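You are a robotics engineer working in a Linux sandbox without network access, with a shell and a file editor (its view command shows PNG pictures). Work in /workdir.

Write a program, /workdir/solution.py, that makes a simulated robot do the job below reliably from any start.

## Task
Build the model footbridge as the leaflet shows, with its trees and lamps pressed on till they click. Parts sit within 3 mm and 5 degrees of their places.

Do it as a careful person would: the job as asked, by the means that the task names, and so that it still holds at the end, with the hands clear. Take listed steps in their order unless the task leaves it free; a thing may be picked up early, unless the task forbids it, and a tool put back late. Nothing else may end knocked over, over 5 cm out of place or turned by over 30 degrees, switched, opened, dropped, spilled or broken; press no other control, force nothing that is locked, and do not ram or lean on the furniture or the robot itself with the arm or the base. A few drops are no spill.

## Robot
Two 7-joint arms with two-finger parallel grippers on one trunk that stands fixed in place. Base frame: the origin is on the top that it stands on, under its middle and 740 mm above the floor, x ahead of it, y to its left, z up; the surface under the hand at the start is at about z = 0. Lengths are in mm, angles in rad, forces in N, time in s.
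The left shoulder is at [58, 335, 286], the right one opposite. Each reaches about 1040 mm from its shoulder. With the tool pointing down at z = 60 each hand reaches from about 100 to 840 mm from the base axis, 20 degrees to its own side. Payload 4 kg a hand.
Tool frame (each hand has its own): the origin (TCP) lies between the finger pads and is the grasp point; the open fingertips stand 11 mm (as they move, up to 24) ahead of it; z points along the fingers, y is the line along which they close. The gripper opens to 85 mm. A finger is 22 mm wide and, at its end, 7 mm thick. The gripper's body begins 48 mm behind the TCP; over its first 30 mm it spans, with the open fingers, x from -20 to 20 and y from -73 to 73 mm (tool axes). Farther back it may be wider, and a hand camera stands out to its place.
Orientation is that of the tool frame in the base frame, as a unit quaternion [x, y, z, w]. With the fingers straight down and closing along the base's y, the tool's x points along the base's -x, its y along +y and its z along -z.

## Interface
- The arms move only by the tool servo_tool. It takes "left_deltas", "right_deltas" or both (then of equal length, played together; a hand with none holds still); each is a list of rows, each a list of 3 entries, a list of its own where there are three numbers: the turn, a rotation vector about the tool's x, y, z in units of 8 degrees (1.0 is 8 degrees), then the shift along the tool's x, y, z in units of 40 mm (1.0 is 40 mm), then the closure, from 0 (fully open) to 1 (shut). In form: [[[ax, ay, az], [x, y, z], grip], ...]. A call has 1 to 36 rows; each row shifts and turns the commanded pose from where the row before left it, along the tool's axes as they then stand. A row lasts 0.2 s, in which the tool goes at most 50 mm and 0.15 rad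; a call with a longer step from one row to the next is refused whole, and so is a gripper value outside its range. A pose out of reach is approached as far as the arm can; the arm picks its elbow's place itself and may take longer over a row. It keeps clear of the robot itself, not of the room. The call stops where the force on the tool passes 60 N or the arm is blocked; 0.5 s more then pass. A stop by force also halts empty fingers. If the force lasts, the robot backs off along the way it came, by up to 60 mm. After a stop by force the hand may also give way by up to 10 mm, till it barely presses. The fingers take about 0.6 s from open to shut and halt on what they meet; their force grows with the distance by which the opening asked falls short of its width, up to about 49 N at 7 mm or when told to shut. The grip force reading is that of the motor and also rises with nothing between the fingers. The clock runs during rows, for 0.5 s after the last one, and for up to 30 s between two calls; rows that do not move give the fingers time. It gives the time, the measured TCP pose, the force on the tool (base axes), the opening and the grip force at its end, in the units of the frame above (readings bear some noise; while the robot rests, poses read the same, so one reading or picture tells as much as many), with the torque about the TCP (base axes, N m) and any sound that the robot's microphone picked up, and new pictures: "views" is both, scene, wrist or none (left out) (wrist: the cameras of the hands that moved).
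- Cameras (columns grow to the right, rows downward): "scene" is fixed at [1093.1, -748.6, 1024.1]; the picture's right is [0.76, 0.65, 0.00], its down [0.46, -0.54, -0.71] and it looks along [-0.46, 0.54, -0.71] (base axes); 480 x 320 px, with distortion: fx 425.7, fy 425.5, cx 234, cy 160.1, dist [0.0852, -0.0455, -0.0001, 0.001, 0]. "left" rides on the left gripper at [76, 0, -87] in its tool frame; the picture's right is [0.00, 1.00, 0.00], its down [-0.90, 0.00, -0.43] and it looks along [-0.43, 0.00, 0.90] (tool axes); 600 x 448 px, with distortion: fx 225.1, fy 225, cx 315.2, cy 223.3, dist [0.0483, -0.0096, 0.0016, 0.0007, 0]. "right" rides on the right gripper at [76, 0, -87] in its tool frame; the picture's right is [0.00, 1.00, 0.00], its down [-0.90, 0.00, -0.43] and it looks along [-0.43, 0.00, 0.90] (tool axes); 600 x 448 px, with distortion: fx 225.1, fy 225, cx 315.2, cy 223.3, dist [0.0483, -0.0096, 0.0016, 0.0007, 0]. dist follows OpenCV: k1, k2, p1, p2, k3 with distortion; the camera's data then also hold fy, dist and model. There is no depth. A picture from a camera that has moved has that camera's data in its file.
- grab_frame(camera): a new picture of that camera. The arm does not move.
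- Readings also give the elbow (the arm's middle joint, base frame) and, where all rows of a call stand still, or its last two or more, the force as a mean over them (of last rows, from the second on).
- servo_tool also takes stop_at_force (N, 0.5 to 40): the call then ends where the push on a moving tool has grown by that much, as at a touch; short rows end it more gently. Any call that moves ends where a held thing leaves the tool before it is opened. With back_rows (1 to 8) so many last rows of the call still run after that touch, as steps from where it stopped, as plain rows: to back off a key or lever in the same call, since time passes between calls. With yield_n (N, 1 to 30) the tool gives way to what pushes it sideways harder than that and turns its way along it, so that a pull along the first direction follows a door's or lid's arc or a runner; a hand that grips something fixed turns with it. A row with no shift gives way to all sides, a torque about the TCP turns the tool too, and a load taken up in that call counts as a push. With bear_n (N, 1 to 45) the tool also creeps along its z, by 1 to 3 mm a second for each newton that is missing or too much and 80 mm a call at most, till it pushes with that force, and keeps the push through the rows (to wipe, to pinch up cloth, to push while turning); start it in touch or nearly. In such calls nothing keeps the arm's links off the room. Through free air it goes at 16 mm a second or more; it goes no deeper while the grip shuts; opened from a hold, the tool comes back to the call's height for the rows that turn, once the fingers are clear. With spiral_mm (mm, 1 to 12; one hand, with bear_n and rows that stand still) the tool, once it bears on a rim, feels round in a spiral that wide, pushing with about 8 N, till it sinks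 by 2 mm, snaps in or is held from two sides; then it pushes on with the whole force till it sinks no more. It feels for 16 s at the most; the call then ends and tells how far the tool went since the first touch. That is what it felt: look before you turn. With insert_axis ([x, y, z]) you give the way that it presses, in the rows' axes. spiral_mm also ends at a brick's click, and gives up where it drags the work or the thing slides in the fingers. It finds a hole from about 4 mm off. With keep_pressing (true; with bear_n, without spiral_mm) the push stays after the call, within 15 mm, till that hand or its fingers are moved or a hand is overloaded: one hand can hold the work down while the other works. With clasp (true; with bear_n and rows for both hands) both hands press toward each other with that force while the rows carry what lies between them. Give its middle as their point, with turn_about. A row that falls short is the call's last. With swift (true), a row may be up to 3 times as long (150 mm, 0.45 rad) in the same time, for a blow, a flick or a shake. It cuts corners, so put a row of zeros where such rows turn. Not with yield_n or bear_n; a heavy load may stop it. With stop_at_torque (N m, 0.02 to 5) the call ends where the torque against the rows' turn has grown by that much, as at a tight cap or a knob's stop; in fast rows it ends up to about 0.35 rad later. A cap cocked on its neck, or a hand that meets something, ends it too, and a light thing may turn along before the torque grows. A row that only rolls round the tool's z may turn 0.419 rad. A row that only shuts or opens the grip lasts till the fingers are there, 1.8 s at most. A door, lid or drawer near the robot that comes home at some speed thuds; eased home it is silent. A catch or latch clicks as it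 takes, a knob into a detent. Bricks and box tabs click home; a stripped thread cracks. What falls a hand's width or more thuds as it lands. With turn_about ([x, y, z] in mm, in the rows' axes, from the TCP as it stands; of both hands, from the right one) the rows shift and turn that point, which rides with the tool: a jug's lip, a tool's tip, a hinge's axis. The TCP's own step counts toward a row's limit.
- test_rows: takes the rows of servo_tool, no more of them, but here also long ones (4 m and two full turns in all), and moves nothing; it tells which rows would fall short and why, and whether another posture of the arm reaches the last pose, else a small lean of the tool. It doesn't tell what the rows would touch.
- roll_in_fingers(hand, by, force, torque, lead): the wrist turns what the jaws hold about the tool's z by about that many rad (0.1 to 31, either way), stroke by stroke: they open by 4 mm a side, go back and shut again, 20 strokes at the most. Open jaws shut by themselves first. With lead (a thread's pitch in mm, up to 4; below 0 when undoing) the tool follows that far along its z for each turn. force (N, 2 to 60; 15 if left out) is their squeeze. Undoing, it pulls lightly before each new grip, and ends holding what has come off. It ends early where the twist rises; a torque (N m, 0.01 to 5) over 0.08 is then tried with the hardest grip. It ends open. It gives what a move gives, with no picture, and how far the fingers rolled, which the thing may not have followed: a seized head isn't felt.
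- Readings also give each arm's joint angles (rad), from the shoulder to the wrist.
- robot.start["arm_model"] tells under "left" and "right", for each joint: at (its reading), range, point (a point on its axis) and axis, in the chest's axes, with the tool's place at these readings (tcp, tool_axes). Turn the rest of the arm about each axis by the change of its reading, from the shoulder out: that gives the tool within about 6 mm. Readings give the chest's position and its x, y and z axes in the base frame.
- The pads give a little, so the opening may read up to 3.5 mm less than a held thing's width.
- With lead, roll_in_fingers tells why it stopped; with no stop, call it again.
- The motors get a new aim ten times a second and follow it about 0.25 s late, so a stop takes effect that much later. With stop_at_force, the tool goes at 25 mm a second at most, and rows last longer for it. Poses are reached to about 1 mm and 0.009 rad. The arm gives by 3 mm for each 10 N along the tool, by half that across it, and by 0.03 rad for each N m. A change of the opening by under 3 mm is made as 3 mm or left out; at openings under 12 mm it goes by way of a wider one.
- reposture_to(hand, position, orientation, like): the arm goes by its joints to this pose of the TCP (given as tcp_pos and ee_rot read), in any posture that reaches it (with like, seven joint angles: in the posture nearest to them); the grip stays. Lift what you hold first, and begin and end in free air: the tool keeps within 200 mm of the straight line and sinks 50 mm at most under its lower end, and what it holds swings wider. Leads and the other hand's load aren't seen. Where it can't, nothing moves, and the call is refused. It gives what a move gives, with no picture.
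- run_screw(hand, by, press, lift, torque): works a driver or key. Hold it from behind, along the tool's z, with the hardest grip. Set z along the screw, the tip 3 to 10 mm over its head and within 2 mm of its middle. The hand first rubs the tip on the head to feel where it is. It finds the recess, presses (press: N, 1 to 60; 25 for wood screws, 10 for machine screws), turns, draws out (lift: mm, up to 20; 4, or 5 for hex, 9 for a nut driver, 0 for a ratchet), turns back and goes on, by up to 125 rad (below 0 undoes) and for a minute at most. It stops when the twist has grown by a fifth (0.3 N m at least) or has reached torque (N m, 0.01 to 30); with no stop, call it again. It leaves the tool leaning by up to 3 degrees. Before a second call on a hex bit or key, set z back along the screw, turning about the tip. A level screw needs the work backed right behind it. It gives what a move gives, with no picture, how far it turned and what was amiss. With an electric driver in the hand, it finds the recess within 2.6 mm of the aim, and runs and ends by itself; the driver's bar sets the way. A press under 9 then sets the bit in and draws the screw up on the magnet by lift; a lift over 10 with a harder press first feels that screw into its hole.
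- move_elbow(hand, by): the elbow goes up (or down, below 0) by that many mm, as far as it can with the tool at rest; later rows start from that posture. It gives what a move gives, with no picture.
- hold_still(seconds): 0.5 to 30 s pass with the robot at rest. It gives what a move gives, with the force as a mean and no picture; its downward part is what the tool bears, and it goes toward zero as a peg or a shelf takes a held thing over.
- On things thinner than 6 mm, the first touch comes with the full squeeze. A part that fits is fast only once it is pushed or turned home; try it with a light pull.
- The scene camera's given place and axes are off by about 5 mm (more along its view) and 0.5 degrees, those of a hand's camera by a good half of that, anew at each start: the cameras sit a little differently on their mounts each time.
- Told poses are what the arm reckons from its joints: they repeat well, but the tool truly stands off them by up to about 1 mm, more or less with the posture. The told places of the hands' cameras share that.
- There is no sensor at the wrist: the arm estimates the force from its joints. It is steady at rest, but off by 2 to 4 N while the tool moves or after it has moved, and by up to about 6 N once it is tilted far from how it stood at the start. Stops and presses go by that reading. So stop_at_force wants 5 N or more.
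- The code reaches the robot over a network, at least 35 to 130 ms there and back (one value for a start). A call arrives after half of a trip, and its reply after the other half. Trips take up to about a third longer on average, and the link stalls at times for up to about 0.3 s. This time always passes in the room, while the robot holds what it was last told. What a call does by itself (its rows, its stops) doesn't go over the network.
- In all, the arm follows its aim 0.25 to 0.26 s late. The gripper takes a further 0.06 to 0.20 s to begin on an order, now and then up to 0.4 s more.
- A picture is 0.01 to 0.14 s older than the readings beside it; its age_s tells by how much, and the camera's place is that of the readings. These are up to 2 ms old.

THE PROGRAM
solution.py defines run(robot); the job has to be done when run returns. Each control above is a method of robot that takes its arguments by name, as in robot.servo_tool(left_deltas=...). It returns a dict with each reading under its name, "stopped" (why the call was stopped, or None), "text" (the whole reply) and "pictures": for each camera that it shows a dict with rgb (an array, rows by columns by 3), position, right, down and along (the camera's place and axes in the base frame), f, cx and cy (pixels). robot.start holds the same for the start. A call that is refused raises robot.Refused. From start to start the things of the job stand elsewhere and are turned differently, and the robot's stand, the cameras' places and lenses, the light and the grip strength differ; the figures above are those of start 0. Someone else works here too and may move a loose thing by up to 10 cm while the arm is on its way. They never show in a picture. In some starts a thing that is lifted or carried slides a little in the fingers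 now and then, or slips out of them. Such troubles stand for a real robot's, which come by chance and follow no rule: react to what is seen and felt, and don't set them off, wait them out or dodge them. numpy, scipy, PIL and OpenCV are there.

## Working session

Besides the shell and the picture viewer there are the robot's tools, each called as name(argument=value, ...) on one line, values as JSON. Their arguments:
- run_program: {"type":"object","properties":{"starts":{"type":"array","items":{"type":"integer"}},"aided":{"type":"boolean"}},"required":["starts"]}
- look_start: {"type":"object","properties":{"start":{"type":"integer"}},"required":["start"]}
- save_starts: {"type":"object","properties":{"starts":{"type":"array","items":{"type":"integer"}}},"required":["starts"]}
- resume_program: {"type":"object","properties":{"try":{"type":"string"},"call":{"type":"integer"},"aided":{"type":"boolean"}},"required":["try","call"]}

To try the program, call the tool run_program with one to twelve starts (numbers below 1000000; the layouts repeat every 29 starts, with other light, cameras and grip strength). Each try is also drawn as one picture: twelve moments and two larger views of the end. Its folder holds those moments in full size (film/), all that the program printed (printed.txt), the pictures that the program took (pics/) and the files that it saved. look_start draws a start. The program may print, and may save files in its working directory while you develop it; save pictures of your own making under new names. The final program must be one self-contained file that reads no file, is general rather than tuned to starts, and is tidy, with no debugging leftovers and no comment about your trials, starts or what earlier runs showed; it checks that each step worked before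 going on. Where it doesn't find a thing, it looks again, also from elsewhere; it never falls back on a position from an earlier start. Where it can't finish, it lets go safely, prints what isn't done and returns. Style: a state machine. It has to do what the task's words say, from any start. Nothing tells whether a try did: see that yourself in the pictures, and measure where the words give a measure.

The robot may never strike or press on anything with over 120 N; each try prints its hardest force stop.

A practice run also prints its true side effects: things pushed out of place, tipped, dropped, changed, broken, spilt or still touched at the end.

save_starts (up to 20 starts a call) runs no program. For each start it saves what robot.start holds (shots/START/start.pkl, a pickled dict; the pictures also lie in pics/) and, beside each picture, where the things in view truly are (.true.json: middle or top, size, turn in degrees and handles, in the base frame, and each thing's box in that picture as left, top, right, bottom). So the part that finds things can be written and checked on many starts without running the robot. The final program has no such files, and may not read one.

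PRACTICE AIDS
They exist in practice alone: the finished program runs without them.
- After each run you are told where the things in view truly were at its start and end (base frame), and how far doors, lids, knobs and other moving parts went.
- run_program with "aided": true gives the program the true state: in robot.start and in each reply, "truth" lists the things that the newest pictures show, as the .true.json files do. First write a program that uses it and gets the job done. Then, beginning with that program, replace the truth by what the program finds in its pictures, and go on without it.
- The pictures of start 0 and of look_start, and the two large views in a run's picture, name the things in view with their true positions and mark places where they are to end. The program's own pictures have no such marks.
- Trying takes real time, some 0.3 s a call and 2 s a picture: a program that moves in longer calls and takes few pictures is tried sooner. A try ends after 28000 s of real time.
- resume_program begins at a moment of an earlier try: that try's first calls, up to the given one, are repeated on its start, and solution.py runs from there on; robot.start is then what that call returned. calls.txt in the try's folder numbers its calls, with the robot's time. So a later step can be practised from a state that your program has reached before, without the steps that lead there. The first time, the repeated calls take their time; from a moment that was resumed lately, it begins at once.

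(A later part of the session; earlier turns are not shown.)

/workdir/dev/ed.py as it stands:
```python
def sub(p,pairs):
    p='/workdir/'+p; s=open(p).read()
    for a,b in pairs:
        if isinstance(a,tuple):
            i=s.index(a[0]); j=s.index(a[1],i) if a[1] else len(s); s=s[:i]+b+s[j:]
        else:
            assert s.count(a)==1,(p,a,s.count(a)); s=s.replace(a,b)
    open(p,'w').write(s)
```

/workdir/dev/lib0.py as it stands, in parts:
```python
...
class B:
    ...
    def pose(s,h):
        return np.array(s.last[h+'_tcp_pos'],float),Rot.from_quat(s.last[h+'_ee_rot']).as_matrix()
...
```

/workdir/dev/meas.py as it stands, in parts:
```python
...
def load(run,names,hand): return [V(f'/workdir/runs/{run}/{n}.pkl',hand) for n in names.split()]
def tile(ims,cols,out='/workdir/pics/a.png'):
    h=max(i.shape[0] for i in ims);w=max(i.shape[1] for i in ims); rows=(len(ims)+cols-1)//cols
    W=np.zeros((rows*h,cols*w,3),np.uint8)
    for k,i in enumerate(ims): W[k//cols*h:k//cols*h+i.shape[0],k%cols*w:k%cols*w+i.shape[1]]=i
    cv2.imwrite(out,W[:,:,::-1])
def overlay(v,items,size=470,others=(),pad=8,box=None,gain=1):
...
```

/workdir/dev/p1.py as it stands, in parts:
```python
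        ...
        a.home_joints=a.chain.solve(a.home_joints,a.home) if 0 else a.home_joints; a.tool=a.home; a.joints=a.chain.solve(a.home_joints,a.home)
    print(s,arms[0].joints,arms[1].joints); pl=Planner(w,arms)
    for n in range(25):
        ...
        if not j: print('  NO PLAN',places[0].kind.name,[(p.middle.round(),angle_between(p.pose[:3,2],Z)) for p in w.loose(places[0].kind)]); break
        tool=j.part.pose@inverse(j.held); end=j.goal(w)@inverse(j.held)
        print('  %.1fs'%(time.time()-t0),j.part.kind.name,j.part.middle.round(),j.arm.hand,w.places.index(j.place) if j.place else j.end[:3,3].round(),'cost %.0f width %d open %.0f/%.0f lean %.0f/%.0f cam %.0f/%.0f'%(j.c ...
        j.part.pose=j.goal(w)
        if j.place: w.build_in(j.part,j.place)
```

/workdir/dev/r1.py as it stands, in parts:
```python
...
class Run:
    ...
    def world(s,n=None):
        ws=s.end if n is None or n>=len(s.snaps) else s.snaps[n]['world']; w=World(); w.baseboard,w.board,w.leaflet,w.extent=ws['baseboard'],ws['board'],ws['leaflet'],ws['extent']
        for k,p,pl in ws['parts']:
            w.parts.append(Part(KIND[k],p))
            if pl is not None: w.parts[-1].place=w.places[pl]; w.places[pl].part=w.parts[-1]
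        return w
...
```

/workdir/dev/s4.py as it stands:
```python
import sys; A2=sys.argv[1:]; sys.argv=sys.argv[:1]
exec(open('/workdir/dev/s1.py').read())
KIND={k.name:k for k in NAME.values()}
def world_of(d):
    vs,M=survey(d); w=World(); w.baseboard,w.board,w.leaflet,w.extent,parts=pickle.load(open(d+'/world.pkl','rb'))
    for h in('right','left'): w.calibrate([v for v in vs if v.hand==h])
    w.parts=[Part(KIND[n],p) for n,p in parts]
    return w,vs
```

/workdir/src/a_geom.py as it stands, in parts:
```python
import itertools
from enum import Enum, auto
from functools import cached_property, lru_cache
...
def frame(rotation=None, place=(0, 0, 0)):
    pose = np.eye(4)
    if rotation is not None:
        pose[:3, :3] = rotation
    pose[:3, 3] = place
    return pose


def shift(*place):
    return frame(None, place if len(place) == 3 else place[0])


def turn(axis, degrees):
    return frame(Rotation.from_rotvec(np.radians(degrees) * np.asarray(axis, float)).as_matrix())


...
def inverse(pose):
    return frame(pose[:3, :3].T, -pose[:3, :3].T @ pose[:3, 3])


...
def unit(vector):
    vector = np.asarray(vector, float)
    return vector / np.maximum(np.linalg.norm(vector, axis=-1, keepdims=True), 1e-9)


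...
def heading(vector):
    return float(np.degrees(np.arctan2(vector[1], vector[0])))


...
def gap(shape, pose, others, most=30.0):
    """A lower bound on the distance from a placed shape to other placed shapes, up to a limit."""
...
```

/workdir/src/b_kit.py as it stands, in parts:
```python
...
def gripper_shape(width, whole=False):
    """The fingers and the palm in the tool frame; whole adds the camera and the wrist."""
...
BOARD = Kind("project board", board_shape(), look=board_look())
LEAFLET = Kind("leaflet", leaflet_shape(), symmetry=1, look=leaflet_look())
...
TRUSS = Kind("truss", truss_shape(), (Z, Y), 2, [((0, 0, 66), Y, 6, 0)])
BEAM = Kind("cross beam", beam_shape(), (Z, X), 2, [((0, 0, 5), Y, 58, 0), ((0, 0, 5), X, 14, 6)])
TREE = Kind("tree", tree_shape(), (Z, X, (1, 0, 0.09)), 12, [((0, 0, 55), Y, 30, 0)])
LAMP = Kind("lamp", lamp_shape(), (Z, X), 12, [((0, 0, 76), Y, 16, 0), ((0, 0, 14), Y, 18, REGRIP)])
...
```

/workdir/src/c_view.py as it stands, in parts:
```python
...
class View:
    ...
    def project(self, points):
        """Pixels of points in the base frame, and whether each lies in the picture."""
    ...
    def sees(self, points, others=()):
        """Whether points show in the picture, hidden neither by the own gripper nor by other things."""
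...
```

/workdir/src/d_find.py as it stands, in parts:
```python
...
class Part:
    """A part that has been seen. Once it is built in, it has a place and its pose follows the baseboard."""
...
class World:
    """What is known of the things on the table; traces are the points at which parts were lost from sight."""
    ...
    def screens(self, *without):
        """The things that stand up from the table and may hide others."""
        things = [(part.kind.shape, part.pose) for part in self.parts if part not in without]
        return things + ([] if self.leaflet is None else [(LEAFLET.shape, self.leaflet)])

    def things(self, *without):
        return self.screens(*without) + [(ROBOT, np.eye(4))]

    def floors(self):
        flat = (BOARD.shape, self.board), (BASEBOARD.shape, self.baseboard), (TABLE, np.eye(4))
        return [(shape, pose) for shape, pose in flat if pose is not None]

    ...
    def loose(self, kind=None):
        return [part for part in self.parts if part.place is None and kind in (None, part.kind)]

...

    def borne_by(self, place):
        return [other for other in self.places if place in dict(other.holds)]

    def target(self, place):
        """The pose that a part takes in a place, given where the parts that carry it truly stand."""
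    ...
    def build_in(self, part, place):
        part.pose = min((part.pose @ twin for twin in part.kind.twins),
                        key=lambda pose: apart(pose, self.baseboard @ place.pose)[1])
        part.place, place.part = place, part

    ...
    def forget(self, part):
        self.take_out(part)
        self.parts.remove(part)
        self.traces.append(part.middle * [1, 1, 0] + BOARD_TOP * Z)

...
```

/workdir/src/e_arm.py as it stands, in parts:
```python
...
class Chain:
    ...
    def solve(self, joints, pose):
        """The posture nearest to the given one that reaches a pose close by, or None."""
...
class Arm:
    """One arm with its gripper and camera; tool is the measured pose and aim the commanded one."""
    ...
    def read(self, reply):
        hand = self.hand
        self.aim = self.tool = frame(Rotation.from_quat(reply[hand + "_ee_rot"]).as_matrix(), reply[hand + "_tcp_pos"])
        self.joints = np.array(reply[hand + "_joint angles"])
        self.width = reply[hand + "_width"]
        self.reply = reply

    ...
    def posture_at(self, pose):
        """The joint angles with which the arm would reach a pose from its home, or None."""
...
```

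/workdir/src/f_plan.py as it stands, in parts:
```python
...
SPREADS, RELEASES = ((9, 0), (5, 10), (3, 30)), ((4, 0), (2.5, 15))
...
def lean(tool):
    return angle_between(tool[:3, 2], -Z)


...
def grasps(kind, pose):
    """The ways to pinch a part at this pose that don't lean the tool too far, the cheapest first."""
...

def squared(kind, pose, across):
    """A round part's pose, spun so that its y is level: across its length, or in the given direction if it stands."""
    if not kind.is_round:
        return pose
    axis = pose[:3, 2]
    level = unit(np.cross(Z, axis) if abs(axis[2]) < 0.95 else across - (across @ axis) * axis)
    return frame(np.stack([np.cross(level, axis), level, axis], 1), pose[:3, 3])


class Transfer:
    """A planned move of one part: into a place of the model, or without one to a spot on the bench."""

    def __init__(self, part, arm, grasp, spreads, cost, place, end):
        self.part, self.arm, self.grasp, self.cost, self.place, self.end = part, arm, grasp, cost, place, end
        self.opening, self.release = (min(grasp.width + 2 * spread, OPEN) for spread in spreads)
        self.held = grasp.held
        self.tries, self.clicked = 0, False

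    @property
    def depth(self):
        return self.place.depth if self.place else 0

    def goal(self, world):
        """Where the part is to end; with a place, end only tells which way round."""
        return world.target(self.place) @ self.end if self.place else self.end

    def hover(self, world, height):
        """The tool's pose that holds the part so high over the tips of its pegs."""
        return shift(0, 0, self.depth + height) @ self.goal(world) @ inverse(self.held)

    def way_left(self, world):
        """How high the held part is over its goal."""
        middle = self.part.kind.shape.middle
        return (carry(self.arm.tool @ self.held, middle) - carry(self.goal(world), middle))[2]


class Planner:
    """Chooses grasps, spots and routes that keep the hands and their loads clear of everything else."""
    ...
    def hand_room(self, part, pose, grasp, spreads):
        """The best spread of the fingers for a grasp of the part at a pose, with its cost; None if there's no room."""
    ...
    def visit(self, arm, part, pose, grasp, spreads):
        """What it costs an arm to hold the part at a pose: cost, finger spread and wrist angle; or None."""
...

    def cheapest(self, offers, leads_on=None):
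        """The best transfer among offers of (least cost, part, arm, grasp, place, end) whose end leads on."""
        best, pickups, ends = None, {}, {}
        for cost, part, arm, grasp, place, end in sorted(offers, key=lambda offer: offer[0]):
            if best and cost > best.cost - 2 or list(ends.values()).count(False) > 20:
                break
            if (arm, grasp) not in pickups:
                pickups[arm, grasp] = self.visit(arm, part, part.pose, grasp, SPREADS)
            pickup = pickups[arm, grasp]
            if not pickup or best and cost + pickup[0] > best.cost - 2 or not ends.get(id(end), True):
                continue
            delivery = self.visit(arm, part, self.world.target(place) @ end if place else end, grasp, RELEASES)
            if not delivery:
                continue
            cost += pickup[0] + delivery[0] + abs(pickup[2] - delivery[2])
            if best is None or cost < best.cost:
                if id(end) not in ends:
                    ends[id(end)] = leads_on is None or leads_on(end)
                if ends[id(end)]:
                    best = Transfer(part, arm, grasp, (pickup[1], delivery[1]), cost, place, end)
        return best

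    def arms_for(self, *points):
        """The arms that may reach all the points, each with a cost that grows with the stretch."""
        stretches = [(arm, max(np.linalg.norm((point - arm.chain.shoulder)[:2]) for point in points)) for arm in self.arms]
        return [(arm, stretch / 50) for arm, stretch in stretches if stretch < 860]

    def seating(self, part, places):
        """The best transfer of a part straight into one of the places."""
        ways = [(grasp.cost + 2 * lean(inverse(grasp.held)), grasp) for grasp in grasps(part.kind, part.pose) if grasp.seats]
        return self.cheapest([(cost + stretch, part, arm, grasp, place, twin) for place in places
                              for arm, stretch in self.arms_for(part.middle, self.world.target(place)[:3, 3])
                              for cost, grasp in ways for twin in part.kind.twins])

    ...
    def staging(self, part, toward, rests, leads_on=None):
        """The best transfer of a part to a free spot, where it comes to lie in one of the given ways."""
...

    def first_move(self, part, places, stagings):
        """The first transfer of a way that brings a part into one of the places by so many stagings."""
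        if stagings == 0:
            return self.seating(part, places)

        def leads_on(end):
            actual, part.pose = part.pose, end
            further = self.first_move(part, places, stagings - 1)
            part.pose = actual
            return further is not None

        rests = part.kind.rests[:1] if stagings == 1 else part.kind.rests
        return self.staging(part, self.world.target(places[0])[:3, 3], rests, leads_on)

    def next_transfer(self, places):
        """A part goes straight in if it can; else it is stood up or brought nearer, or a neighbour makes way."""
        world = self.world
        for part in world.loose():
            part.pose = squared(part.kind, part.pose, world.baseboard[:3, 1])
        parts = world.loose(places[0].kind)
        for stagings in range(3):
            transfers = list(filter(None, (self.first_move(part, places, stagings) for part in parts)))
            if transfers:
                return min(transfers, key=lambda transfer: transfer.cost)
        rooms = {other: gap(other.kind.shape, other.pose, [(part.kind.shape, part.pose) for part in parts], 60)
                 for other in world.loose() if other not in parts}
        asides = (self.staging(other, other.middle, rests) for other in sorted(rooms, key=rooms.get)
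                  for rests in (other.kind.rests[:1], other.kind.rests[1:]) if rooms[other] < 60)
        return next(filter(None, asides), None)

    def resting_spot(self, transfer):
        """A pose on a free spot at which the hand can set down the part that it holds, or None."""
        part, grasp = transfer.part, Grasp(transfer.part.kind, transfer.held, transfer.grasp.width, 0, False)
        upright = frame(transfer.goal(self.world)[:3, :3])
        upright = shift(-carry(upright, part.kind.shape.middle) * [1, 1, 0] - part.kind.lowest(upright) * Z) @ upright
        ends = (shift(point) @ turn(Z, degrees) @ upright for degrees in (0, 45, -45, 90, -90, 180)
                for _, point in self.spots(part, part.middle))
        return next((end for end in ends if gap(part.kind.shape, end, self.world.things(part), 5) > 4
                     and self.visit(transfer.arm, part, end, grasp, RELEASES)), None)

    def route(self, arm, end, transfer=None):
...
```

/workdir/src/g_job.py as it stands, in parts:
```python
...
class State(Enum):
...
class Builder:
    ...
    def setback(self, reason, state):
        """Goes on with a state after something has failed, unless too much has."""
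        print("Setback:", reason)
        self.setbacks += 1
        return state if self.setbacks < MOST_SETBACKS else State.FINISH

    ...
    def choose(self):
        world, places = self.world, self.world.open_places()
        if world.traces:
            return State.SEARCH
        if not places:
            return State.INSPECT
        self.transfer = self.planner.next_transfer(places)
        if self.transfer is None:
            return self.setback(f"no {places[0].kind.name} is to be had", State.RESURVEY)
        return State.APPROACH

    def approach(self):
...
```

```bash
        return State.RELEASE

    def release(self):
        job = self.transfer
        job.part.pose = job.arm.tool @ job.held
        self.withdraw()
        job.arm.grip(max(job.release, 60))
        return State.CHECK

    def check(self):
        """Looks whether the part stays where it was let go: in the model, from two sides."""
        world, job = self.world, self.transfer
        arm, part, views = job.arm, job.part, [job.arm.view()]
        part.pose = job.goal(world)
        if job.place:
            side = attitude(arm.tool)[1]
            for swing in sorted((-90, 90), key=lambda swing: abs(arm.joints[6] - np.radians(swing))):
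                views += self.look_at(arm, part.middle, side + swing, 90) if len(views) < 2 else []
            before = world.baseboard
            if not world.track_baseboard(views[:1]):
                world.refind_baseboard(views)
            part.pose = world.baseboard @ inverse(before) @ part.pose
            views = world.anchored(views) or views
            for holder in dict(job.place.holds):
                world.refit(holder.part, views, (0.4, 0.1, 0.3), (0.6, 0.5, 0.2))
        if (world.refit(part, views, (2, 1, 2), (1.5, 1.5, 0.7)) or 0) < 0.35:
            return self.lost("didn't stay")
        if not job.place:
            return State.CHOOSE
        if not world.sits_in(part, job.place) or job.place.needs_click and not job.clicked:
            return self.setback(f"the {part.kind.name} isn't home", State.CHOOSE)
        world.build_in(part, job.place)
        self.setbacks = 0
        return State.CHOOSE

    def set_aside(self):
        """Takes the held part to a free spot, so that it can be gripped anew."""
        job = self.transfer
        job.part.pose = job.arm.tool @ job.held
        end = self.planner.resting_spot(job)
        if end is None:
            job.arm.feel(-400 * Z, 7, 4)
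            job.place, job.end = None, job.arm.tool @ job.held
            return State.RELEASE
        job.place, job.end = None, end
        return State.CARRY

    def finish(self):
        """Sets down what a hand still holds, takes both hands away, and tells how far the job got."""
        for arm in self.arms:
            if arm.opening == 0:
                arm.feel(-400 * Z, 7, 4)
                self.withdraw()
            self.park(arm)
        undone = [place.kind.name for place in self.world.places if place.part is None]
        print("Not in place: " + ", ".join(undone) if undone else "The footbridge is built.")
        return State.DONE


def run(robot):
    Builder(robot).run()
E
python3 - <<'E'
exec(open('/workdir/dev/ed.py').read())
sub('dev/hooks.py',[
("if l.strip() and not l.startswith(known)]","if l.strip() and not l.startswith(known) and 'joints allow' not in l]"),
(("wrap(globals(),'measure_hold'","wrap(World,'calibrate'"),'''wrap(globals(),'measure_hold',lambda r,view,kind,held,*a,**k: log('  hold: from planned',pshow(r[1]@inverse(B[0].transfer.grasp.held)),'change',pshow(r[1]@inverse(held)),'support %.2f'%r[0],'SLID'*r[2]))
wrap(globals(),'fit_hold',lambda r,view,kind,held,*a,**k: CUR[0]=='grasp' and log('  grip: change',pshow(r[1]@inverse(held)),'support %.2f'%r[0]))
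wrap(globals(),'settle',lambda r,kind,views,pose,levels,screens,*a,**k: CUR[0]=='approach' and log('  settle: change %.1f %.1f'%kind.mismatch(r,pose),'support %.2f %d'%edge_support(views,kind.shape,r,screens)))
wrap(World,'fit_baseboard',lambda r,w,views,*a: log('  baseboard',r is not None and eshow(r),'support %.2f %d'%edge_support(views,BASEBOARD.shape,w.baseboard if r is None else r,w.screens())))
wrap(World,'refit',lambda r,w,part,*a,**k: log('  refit',part.kind.name,eshow(inverse(w.baseboard)@part.pose),'support',r and round(r,2)))
wrap(World,'forget',lambda r,w,part: log('  FORGET',part.kind.name,part.middle.round()))
'''),
("if j and CUR[0] in('align','seat','press','release')","if j and CUR[0] in('align','seat','press')"),
("reply.get('stopped') or ''","(reply.get('stopped') or '').replace('the force on the tool changed by as much as was asked','touch')[:200].split('; the commanded')[0]"),
("wrap(Builder,'setback'","exec(EXTRA) if 'EXTRA' in globals() else None\nwrap(Builder,'setback'"),
])
E
cat > dev/build.sh <<'E'
#!/bin/bash
# build.sh [extra dev files]: concatenates the sources into solution.py
cd /workdir; if [ $# = 0 ]; then cat src/*.py | grep -v '#DEV' > solution.py; else cat src/*.py "$@" > solution.py; fi
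python3 -c "import ast;ast.parse(open('/workdir/solution.py').read())" && wc -l solution.py
E
cat > dev/only_trees.py <<'E'
World.open_places=lambda self: next(filter(None, ([place for place in step if place.part is None] for step in self.steps[5:])), [])
E
dev/build.sh dev/hooks.py dev/only_trees.py; python3 -m pyflakes solution.py 2>/dev/null | head; python3 -c "
import json;d=json.load(open('/workdir/start0/pics/000_right.json'));print(list(d))"; grep -n "joints allow" runs/007_start0/log.txt | head -1 | cut -c1-300; head -12 runs/007_start0/log.txt | cut -c1-250
```

```text
2041 solution.py
['position', 'right', 'down', 'along', 'f', 'cx', 'cy', 'fy', 'dist', 'model', 'age_s']
8:     text: right joints allow a turn about the tool's z of: [6.283, -1.396]
LOCATE
  view 0 right
  view 1 left
  t7.4 l tcp[402.3 515.3 329.9] w85.3 g0 F[ 0. -1.  0.]  
  t13.9 r tcp[ 405.9 -515.2  330. ] w85.3 g0 F[1. 1. 1.]  
SURVEY
  t19.6 r tcp[ 461.4 -106.6  147. ] w85.3 g0 F[-2.  0.  0.]  
     text: right joints allow a turn about the tool's z of: [6.283, -1.396]
  view 2 right
  t22.2 r tcp[ 445.  -396.4  201.7] w85.3 g0 F[-1.  1.  1.]  
     text: right joints allow a turn about the tool's z of: [6.283, -0.873]
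  view 3 right
```

```bash
cd /workdir && sed -i "s/    print(s,arms\[0\].joints,arms\[1\].joints); pl=Planner(w,arms)/    pl=Planner(w,arms); line='%d:'%s/" dev/p1.py && python3 - <<'E'
exec(open('/workdir/dev/ed.py').read())
sub('dev/p1.py',[(("        print('  %.1fs'","        j.part.pose"),"        line+=' %s%s%s%.0f'%(j.part.kind.name[:3],'' if j.place else '*',j.arm.hand[0].upper(),j.cost)+('(%d/%d)'%(lean(tool),lean(end)) if max(lean(tool),lean(end))>3 else '')+('[%.0fs]'%(time.time()-t0) if time.time()-t0>5 else '')\n"),
("        if j.place: w.build_in(j.part,j.place)","        if j.place: w.build_in(j.part,j.place)\n    print(line,flush=True)")])
E
(python3 dev/p1.py runs/005_* runs/006_start1 runs/006_start10 runs/006_start18 > /tmp/pa.txt 2>&1 &  python3 dev/p1.py runs/006_start2* runs/006_start8 > /tmp/pb.txt 2>&1; wait); cat /tmp/pa.txt /tmp/pb.txt
```

```text
0: pieL23 pieL26 decR20 staL27(22/0) sta*R102[8s] sta*R166(29/59)[6s] staR24 truR9 truR11 croR36 croR36 croR39 tre*L76(30/59) treL9 tre*L120(39/59) treR12 lamL12 lamR48(14/14)
  NO PLAN tree [(array([200., 349.,  27.]), 90.0001802936407), (array([313., 351.,  27.]), 89.99994895917523)]
11: pieR12 pieR47(14/14) decL18 staR29(21/0) sta*R50(2/14) staR25 truR12 truR13 croR41 croL46 croR45 lam*L16
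  NO PLAN cross beam [(array([222.,  33.,  19.]), 89.99998074395207)]
17: pieL13 pieR13 decR20 staL23 sta*L157(44/45) staR24 truR10 truR10 croR38 croR43
1: pieL10 pieL14 decR19 staL22 staR25 truR8 truR9 croR35 croR36 croR37 tre*L73(45/45) treL8 tre*R127(29/59) treR10 lamL11 lamR13
  NO PLAN tree [(array([681., 361.,  15.]), 90.0002379931162)]
10: pieL10 pieL14 decR20 staL23 staR28(15/0) truR9 truR10 croR38 croR39 croR42 treL99(59/15)
  NO PLAN cross beam [(array([ 441., -340.,   17.]), 178.31474067533057), (array([ 354., -159.,    5.]), 0.00010686163292737908)]
18: pieL10 pieL13 decR20 staR133(26/15) sta*R156(21/59) staR24 truR10 truR11 croR38
  NO PLAN cross beam [(array([ 340., -134.,    5.]), 0.00011284355706235316)]
20: pieL12 pieL14 decR20 sta*L129(44/45)[6s] staL22 sta*R104 sta*R134(29/59) staR24 truR9 truR10 croR37 croR38
  NO PLAN tree [(array([477., 371.,  15.]), 89.99997595862685)]
22: pieL10 pieL15 decR20 staR28(13/0) sta*L68(12/29) staR26 truR9 truR10 croR35 croR37 croR38 tre*L88(45/45) treL9
  NO PLAN tree [(array([323., 272.,  15.]), 90.00022279835703), (array([653., 301.,  27.]), 89.9999497945469)]
23: pieL10 pieL14 decR20 staL22 sta*L157(44/45) staR25 truR10 truR10 croR35 croR36 croR38
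  NO PLAN cross beam [(array([ 622., -355.,   17.]), 177.3732892267381), (array([ 673., -181.,   17.]), 7.672003768245227)]
24: pieL12 pieR32 decR20 staL27 sta*L58(13/0) staR24 truR10 truR10 croR39
  NO PLAN tree [(array([385., 373.,  15.]), 90.00015792703373)]
25: pieL11 pieL48(14/14) decR20 staL22 sta*L64(2/14) staR25 truR10 truR10 croR39 croR40 croR42 lam*L23 lam*L23 tre*R96(45/45) treR11
  NO PLAN cross beam [(array([ 595., -321.,   17.]), 179.2144451325995)]
26: pieL11 pieL13 decR20 staL25(15/0) staL28(14/0) truR10 truR10 croR36 croR40
8: pieL11 pieL16 decR20 staL24 sta*L59(9/14) staR25 truR10 truR10 croR35 croR38 croR39 tre*L82(45/45) treL9 tre*L125(18/59) treR11 lamL12 lamR17
```

```bash
cd /workdir && cat > dev/p2.py <<'E'
exec(open('/workdir/dev/s4.py').read())
ims=[]
for a in A2:
    s,x,y=a.split(','); d=glob.glob('/workdir/runs/00[56]_start'+s)[0]; w,vs=world_of(d); p=np.array([float(x),float(y),10])
    part=min(w.parts,key=lambda q:np.linalg.norm(q.middle-p))
    v=min([v for v in vs if v.sees(p[None],w.screens(part))[0]],key=lambda v:np.linalg.norm((v.eye-p)*[1,1,.3])); u=v.project(p[None])[0][0]
    v.name=a; ims.append(overlay(v,[(part.kind.shape,part.pose),(LEAFLET.shape,w.leaflet),(BOARD.shape,w.board)],450,box=(*u,90)))
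tile(ims,4)
E
python3 dev/p2.py 18,354,-159 20,340,-134 24,673,-181 11,200,349 10,681,361 22,477,371 23,323,272 25,385,373
```

```text
(no output)
```

View /workdir/pics/a.png

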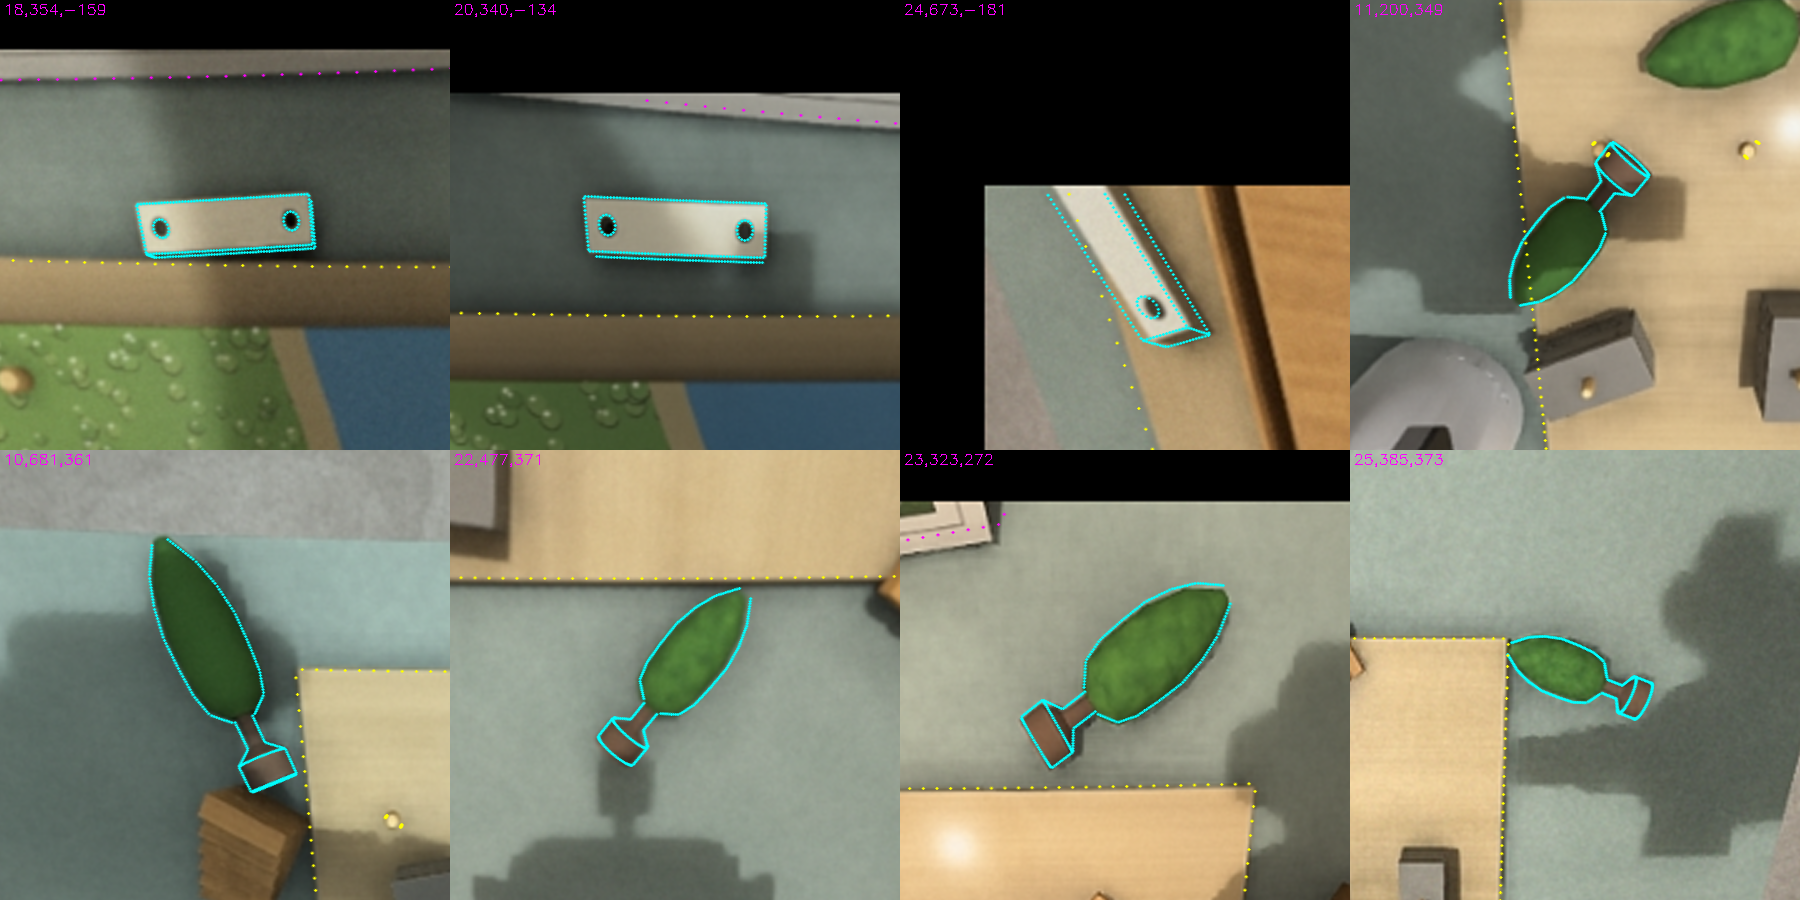

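```bash
cd /workdir && cat > dev/p3.py <<'E'
exec(open('/workdir/dev/s4.py').read())
import collections
class FakeRobot:
    def __init__(s,n): s.start=pickle.load(open('/workdir/shots/%d/start.pkl'%n,'rb'))
def setup(s):
    d=glob.glob('/workdir/runs/00[56]_start%d'%s)[0]; w=World(); w.baseboard,w.board,w.leaflet,w.extent,parts=pickle.load(open(d+'/world.pkl','rb'))
    w.parts=[Part(KIND[n],p) for n,p in parts]; arms=[Arm(FakeRobot(s),h) for h in('right','left')]
    for a in arms: a.aim=a.tool=a.home; a.joints=a.chain.solve(a.home_joints,a.home)
    return w,arms,Planner(w,arms)
def why(pl,arm,part,pose,g,spreads):
    w=pl.world; tool=pose@inverse(g.held); j=arm.posture_at(tool)
    if j is None: return 'ik'
    shut=gripper_shape(g.width,True)
    if gap(shut,tool,w.floors(),2)<1.2: return 'floor'
    for q in w.parts:
        if q is not part and gap(shut,tool,[(q.kind.shape,q.pose)],3)<2: return q.kind.name
    if gap(shut,tool,w.things(part),3)<2: return 'leaflet/robot'
    if not pl.hand_room(part,pose,g,spreads): return 'spread'
    if not pl.visit(arm,part,pose,g,spreads): return 'follow'
    return 'ok'
if __name__=='x' and A2 and ',' in A2[0]:
  for a in A2:
    s,x,y=map(int,a.split(',')); w,arms,pl=setup(s); part=min(w.parts,key=lambda q:np.linalg.norm(q.middle-[x,y,10]))
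    for step in w.steps:
        if step[0].kind is part.kind: break
        for p,q in zip(step,w.loose(step[0].kind)): q.pose=w.target(p); w.build_in(q,p)
    part.pose=squared(part.kind,part.pose,Y); print(a,part.kind.name,'axis',part.pose[:3,2].round(2))
    for arm,_ in pl.arms_for(part.middle):
        C=collections.defaultdict(collections.Counter)
        for g in grasps(part.kind,part.pose):
            C[(g.width,round(heading((inverse(g.held)[:3,2]@np.array([-Z,X+Y,Z]).T))))][why(pl,arm,part,part.pose,g,SPREADS)]+=1
        print('  ',arm.hand,' '.join('%s:%s'%(k,'OK' if c['ok'] else '/'.join(c)) for k,c in sorted(C.items())))
E
python3 dev/p3.py 18,354,-159 20,340,-134 24,673,-181 11,200,349 10,681,361 22,477,371 23,323,272 25,385,373
```

```text
18,354,-159 cross beam axis [-0.  0.  1.]
   right (14, -60):floor (14, -45):floor (14, -30):floor (14, -15):floor (14, 0):floor (14, 15):floor (14, 30):floor (14, 45):floor (14, 60):floor (58, -60):ik/floor (58, -45):ik/floor (58, -30):ik/floor (58, -15):ik/floor (58, 0):ik/floor (58, 15):ik (58, 30):ik (58, 45):ik (58, 60):ik
   left (14, -60):floor (14, -45):floor (14, -30):floor (14, -15):floor (14, 0):floor (14, 15):floor (14, 30):floor (14, 45):ik (14, 60):ik (58, -60):ik (58, -45):floor (58, -30):floor (58, -15):floor (58, 0):floor (58, 15):floor (58, 30):floor (58, 45):floor (58, 60):floor
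20,340,-134 cross beam axis [ 0. -0.  1.]
   right (14, -60):floor/ik (14, -45):ik/floor (14, -30):ik (14, -15):floor (14, 0):floor/spread (14, 15):floor (14, 30):floor (14, 45):floor (14, 60):floor (58, -60):ik (58, -45):ik (58, -30):ik (58, -15):ik (58, 0):floor/truss/leaflet/robot (58, 15):floor (58, 30):floor (58, 45):floor (58, 60):floor
   left (14, -60):ik (14, -45):ik (14, -30):floor (14, -15):floor (14, 0):floor/spread (14, 15):floor (14, 30):floor (14, 45):floor (14, 60):floor (58, -60):floor (58, -45):floor (58, -30):floor (58, -15):floor (58, 0):floor/truss/leaflet/robot (58, 15):floor (58, 30):floor (58, 45):floor (58, 60):ik
24,673,-181 cross beam axis [-0.13 -0.05  0.99]
   right (14, -60):floor (14, -45):floor (14, -30):floor (14, -15):floor (14, 0):floor (14, 15):floor (14, 30):floor (14, 45):floor (14, 60):floor (58, -45):floor (58, -30):floor (58, -15):floor (58, 0):floor (58, 15):floor (58, 30):ik (58, 45):ik (58, 60):ik
   left (14, -60):ik (14, -45):ik (14, -30):ik (14, -15):ik (14, 0):ik (14, 15):floor (14, 30):floor (14, 45):floor (14, 60):floor (58, -45):floor (58, -30):ik (58, -15):ik (58, 0):ik (58, 15):ik (58, 30):ik (58, 45):ik (58, 60):ik
11,200,349 tree axis [-1.   -0.08 -0.  ]
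   right (30, -126):floor (30, -90):floor/ik (30, -54):ik/floor (30, 20):ik/floor (30, 30):floor/leaflet/robot (30, 32):floor (30, 45):floor/leaflet/robot (30, 54):floor/ik (30, 60):floor/leaflet/robot (30, 67):ik (30, 75):leaflet/robot (30, 79):ik (30, 90):OK (30, 101):ik (30, 105):follow/leaflet/robot (30, 113):ik (30, 120):ik (30, 126):floor/ik (30, 135):ik (30, 148):floor (30, 150):ik (30, 160):floor
   left (30, -126):floor (30, -90):floor (30, -54):floor/ik (30, 20):ik (30, 30):ik (30, 32):ik (30, 45):ik (30, 54):ik (30, 60):ik (30, 67):ik (30, 75):ik (30, 79):ik/floor (30, 90):ik/floor (30, 101):ik/floor (30, 105):ik (30, 113):floor (30, 120):OK (30, 126):ik/floor (30, 135):OK (30, 148):floor (30, 150):OK (30, 160):floor
10,681,361 tree axis [ 0.93  0.36 -0.  ]
   left (30, -126):floor (30, -90):floor (30, -54):floor (30, 20):ik (30, 30):ik (30, 32):ik (30, 45):ik (30, 54):floor/ik (30, 60):ik (30, 67):ik (30, 75):follow (30, 79):ik (30, 90):OK (30, 101):floor (30, 105):OK (30, 113):floor (30, 120):OK (30, 126):floor (30, 135):OK (30, 148):floor (30, 150):floor (30, 160):floor
22,477,371 tree axis [-0.63 -0.78  0.  ]
   right (30, -126):ik (30, -90):ik (30, -54):ik (30, 20):floor (30, 30):floor (30, 32):floor (30, 45):floor (30, 54):ik/floor (30, 60):floor/ik (30, 67):floor (30, 75):ik (30, 79):ik (30, 90):ik (30, 101):ik (30, 105):ik (30, 113):ik (30, 120):ik (30, 126):ik (30, 135):ik (30, 148):ik (30, 150):ik (30, 160):ik
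   left (30, -126):ik (30, -90):floor/ik (30, -54):floor (30, 20):floor (30, 30):floor (30, 32):floor (30, 45):floor (30, 54):floor/ik (30, 60):floor (30, 67):ik (30, 75):floor (30, 79):ik (30, 90):OK (30, 101):floor/ik (30, 105):OK (30, 113):floor/ik (30, 120):OK (30, 126):floor/ik (30, 135):OK (30, 148):floor (30, 150):floor/follow (30, 160):floor
23,323,272 tree axis [-0.53  0.85 -0.  ]
   right (30, -126):ik/floor (30, -90):floor (30, -54):floor (30, 20):ik (30, 30):ik (30, 32):floor/ik (30, 45):ik (30, 54):floor/ik (30, 60):ik (30, 67):ik (30, 75):follow (30, 79):ik (30, 90):OK (30, 101):ik (30, 105):OK (30, 113):floor (30, 120):OK (30, 126):floor (30, 135):floor/spread (30, 148):floor (30, 150):floor (30, 160):floor
   left (30, -126):floor (30, -90):ik (30, -54):ik (30, 20):ik (30, 30):ik (30, 32):ik (30, 45):ik (30, 54):ik/floor (30, 60):ik (30, 67):floor (30, 75):ik (30, 79):floor (30, 90):ik/floor (30, 101):floor (30, 105):OK (30, 113):floor (30, 120):OK (30, 126):ik/floor (30, 135):floor/spread (30, 148):floor (30, 150):floor (30, 160):floor
25,385,373 tree axis [-0.33 -0.94 -0.  ]
   right (30, -126):ik (30, -90):ik (30, -54):ik (30, 20):floor (30, 30):floor (30, 32):floor (30, 45):floor (30, 54):floor (30, 60):floor (30, 67):floor (30, 75):OK (30, 79):floor (30, 90):ik (30, 101):ik (30, 105):ik (30, 113):ik (30, 120):ik (30, 126):ik (30, 135):ik (30, 148):ik (30, 150):ik (30, 160):ik
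   left (30, -126):floor (30, -90):floor (30, -54):floor (30, 20):floor (30, 30):ik/floor (30, 32):floor (30, 45):ik/floor (30, 54):floor/ik (30, 60):floor (30, 67):ik (30, 75):OK (30, 79):ik (30, 90):OK (30, 101):ik (30, 105):OK (30, 113):floor/ik (30, 120):OK (30, 126):floor/ik (30, 135):OK (30, 148):floor (30, 150):OK (30, 160):floor
```

```bash
cd /workdir && python3 - <<'E'
exec(open('/workdir/dev/ed.py').read())
sub('src/b_kit.py',[
('[((0, 0, 5), Y, 58, 0), ((0, 0, 5), X, 14, 6)])','''[((0, 0, 5), Y, 58, 0), ((0, 0, 5), X, 14, 6)]
            + [((x, 0, z), Y, 58, cost) for x, z, cost in ((6, 5, 15), (-6, 5, 15), (0, 8, 25))])'''),
])
sub('src/d_find.py',[
('''    def borne_by(self''','''    def foreseen(self, kind):
        """The world as it will be when the turn comes to a kind of part."""
        earlier = list(itertools.takewhile(lambda place: place.kind is not kind, self.places))
        world = copy.copy(self)
        world.parts = [Part(place.kind, self.baseboard @ place.pose) for place in earlier]
        world.parts += [part for part in self.parts if all(part.kind is not place.kind for place in earlier)]
        return world

    def borne_by(self''')])
sub('src/a_geom.py',[('import itertools\n','import copy\nimport itertools\n')])
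sub('src/f_plan.py',[
(('def squared','class Transfer'),'''def squared(kind, pose, across):
    """The same pose told the plainest way: a beam right side up, a round part with its y level (standing: across)."""
    if kind is BEAM and pose[2, 2] < -0.5:
        return pose @ shift(2 * kind.shape.middle) @ turn(Y, 180)
    if not kind.is_round:
        return pose
    axis = pose[:3, 2]
    level = unit(np.cross(axis, Z) if abs(axis[2]) < 0.95 else across - (across @ axis) * axis)
    return frame(np.stack([np.cross(level, axis), level, axis], 1), pose[:3, 3])


'''),
(('    def first_move','    def resting_spot'),'''    def first_move(self, part, places, stagings):
        """The first transfer of a way that brings a part into one of the places by so many stagings."""
        if stagings == 0:
            return self.seating(part, places)
        rests = part.kind.rests[:1] if stagings == 1 else part.kind.rests
        return self.staging(part, self.world.target(places[0])[:3, 3], rests,
                            lambda: self.first_move(part, places, stagings - 1))

    def can_take(self, part):
        return any(self.visit(arm, part, part.pose, grasp, SPREADS)
                   for grasp in grasps(part.kind, part.pose) for arm, _ in self.arms_for(part.middle))

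    def rescue(self, part):
        """A transfer of a part that the growing bridge would hem in, or None."""
        later = Planner(self.world.foreseen(part.kind), self.arms)
        if later.can_take(part):
            return None
        return self.staging(part, part.middle, part.kind.rests, lambda: later.can_take(part))

    def next_transfer(self, places):
        """A part goes straight in if it can; else it is stood up or brought nearer first."""
        world = self.world
        for part in world.loose():
            part.pose = squared(part.kind, part.pose, world.baseboard[:3, 1])
        parts = world.loose(places[0].kind)
        urgent = next(filter(None, (self.rescue(part) for part in world.loose() if part not in parts)), None)
        for stagings in range(3):
            transfers = [urgent] if urgent else list(filter(None, (self.first_move(part, places, stagings) for part in parts)))
            if transfers:
                return min(transfers, key=lambda transfer: transfer.cost)
        return None

    def making_way(self, parts):
        """A transfer that takes a neighbour away from one of the parts, or None."""
        rooms = {other: gap(other.kind.shape, other.pose, [(part.kind.shape, part.pose) for part in parts], 60)
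                 for other in self.world.loose() if other not in parts}
        asides = (self.staging(other, other.middle, other.kind.rests) for other in sorted(rooms, key=rooms.get)
                  if rooms[other] < 60)
        return next(filter(None, asides), None)

'''),
('''                    ends[id(end)] = leads_on is None or leads_on(end)
''','''                    actual, part.pose = part.pose, end
                    ends[id(end)] = leads_on is None or bool(leads_on())
                    part.pose = actual
'''),
('''"""The best transfer among offers of (least cost, part, arm, grasp, place, end) whose end leads on."""''',
 '''"""The best transfer among offers of (least cost, part, arm, grasp, place, end).

        leads_on is asked with the part at the end, and tells whether the job can go on from there.
        """'''),
('def cheapest(self, offers, leads_on=None):','def cheapest(self, offers, leads_on=None):'),
])
sub('src/g_job.py',[
('''        self.transfer = self.planner.next_transfer(places)
        if self.transfer is None:
            return self.setback(f"no {places[0].kind.name} is to be had", State.RESURVEY)
        return State.APPROACH
''','''        kind = places[0].kind
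        self.transfer = self.planner.next_transfer(places)
        if self.transfer is None and self.setbacks % 2:
            self.transfer = self.planner.making_way(world.loose(kind))
        if self.transfer:
            return State.APPROACH
        for part in world.loose(kind):
            world.forget(part)
        return self.setback(f"no {kind.name} is to be had", State.SEARCH if world.traces else State.RESURVEY)
''')])
E
(python3 dev/p1.py runs/005_* runs/006_start1 runs/006_start10 runs/006_start18 > /tmp/pa.txt 2>&1 &  python3 dev/p1.py runs/006_start2* runs/006_start8 > /tmp/pb.txt 2>&1; wait); cat /tmp/pa.txt /tmp/pb.txt
```

```text
0: pieL23 pieL26 decR20 staL27(22/0) sta*R102[9s] sta*R166(29/59)[8s] staR24 truR9 truR11 croR36 croR36 croR39 tre*L76(30/59) treL9 tre*L120(39/59) treR12 lamL12 lamR48(14/14)
  NO PLAN lamp []
11: pieR12 pieR47(14/14) decL18 staR29(21/0) sta*R50(2/14) staR25 truR12 truR13 croR41 croL46 croR45 tre*L35(15/20) tre*R66(24/59) treR10 tre*R59 tre*L82(44/45) treR12 lamL6
  NO PLAN cross beam [(array([222.,  33.,  19.]), 89.99998074395207)]
17: pieL13 pieR13 decR20 staL23 sta*L157(44/45)[8s] staR24 truR10 truR10 croR38 croR43
1: pieL10 pieL14 decR19 staL22 staR25 truR8 truR9 croR35 croR36 croR37 tre*L73(45/45) treL8 tre*R127(29/59) treR10 lamL11 lamR13
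10: pieL10 pieL14 decR20 staL23 staR28(15/0) truR9 truR10 croR38 croR39 croR42 treL99(59/15) tre*L60 tre*R85(44/45) treR11 lamL12 lamR47(14/15)
18: cro*R83[31s] pieL10[6s] pieL13[6s] decR20[6s] staR133(26/15) sta*R156(21/59) staR24 truR10 truR11 croR35 croR38 croR42 tre*L71(45/45) treL9 tre*L107(45/45) treR12 lamL12 lamR48(14/15)
20: pieL12 pieL14 decR20 sta*L129(44/45)[8s] staL22 sta*R104[5s] sta*R134(29/59) staR24 truR9 truR10 croR37 croR38 croR73 tre*L80(44/45) treL9 tre*L86 tre*R85(44/45) treR11 lamL12 lamL48(14/15)
22: pieL10 pieL15 decR20 staR28(13/0) sta*L68(12/29) staR26 truR9 truR10 croR35 croR37 croR38 tre*L88(45/45) treL9 tre*L61 tre*R84(44/45) treR11 lamL12 lamR48(14/15)
23: pieL10 pieL14 decR20 staL22 sta*L157(44/45)[5s] staR25 truR10 truR10 croR35 croR36 croR38 tre*L30(14/15) tre*L74(29/59) treL9 tre*L57 tre*R85(44/45) treR11 lamL12 lamR48(14/14)
24: pieL12 pieR32 decR20 staL27 sta*L58(13/0) staR24 truR10 truR10 croR38 croR39 croR55(7/0) tre*L86(29/59) treL10 tre*L126(30/59) treR12 lamL12 lamR17
25: pieL11 pieL48(14/14) decR20 staL22 sta*L64(2/14) staR25 truR10 truR10 croR39 croR40 croR42 tre*R63(15/9)[6s] tre*R63(24/59) treR10 tre*L79(29/29) tre*L74(29/59) treL12 lamL13 lamR48(14/14)
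26: pieL11 pieL13 decR20 staL25(15/0) staL28(14/0) truR10 truR10 croR36 croR38 croR40 tre*L87(45/45) treL9 tre*L58(14/15) tre*R84(44/45) treR11 lamL12 lamL47(14/14)
8: pieL11 pieL16 decR20 staL24 sta*L59(9/14) staR25 truR10 truR10 croR35 croR38 croR39 tre*L82(45/45) treL9 tre*L125(18/59) treR11 lamL12 lamR17
```

```bash
cd /workdir && dev/build.sh dev/hooks.py dev/only_trees.py
```

```text
2073 solution.py
```

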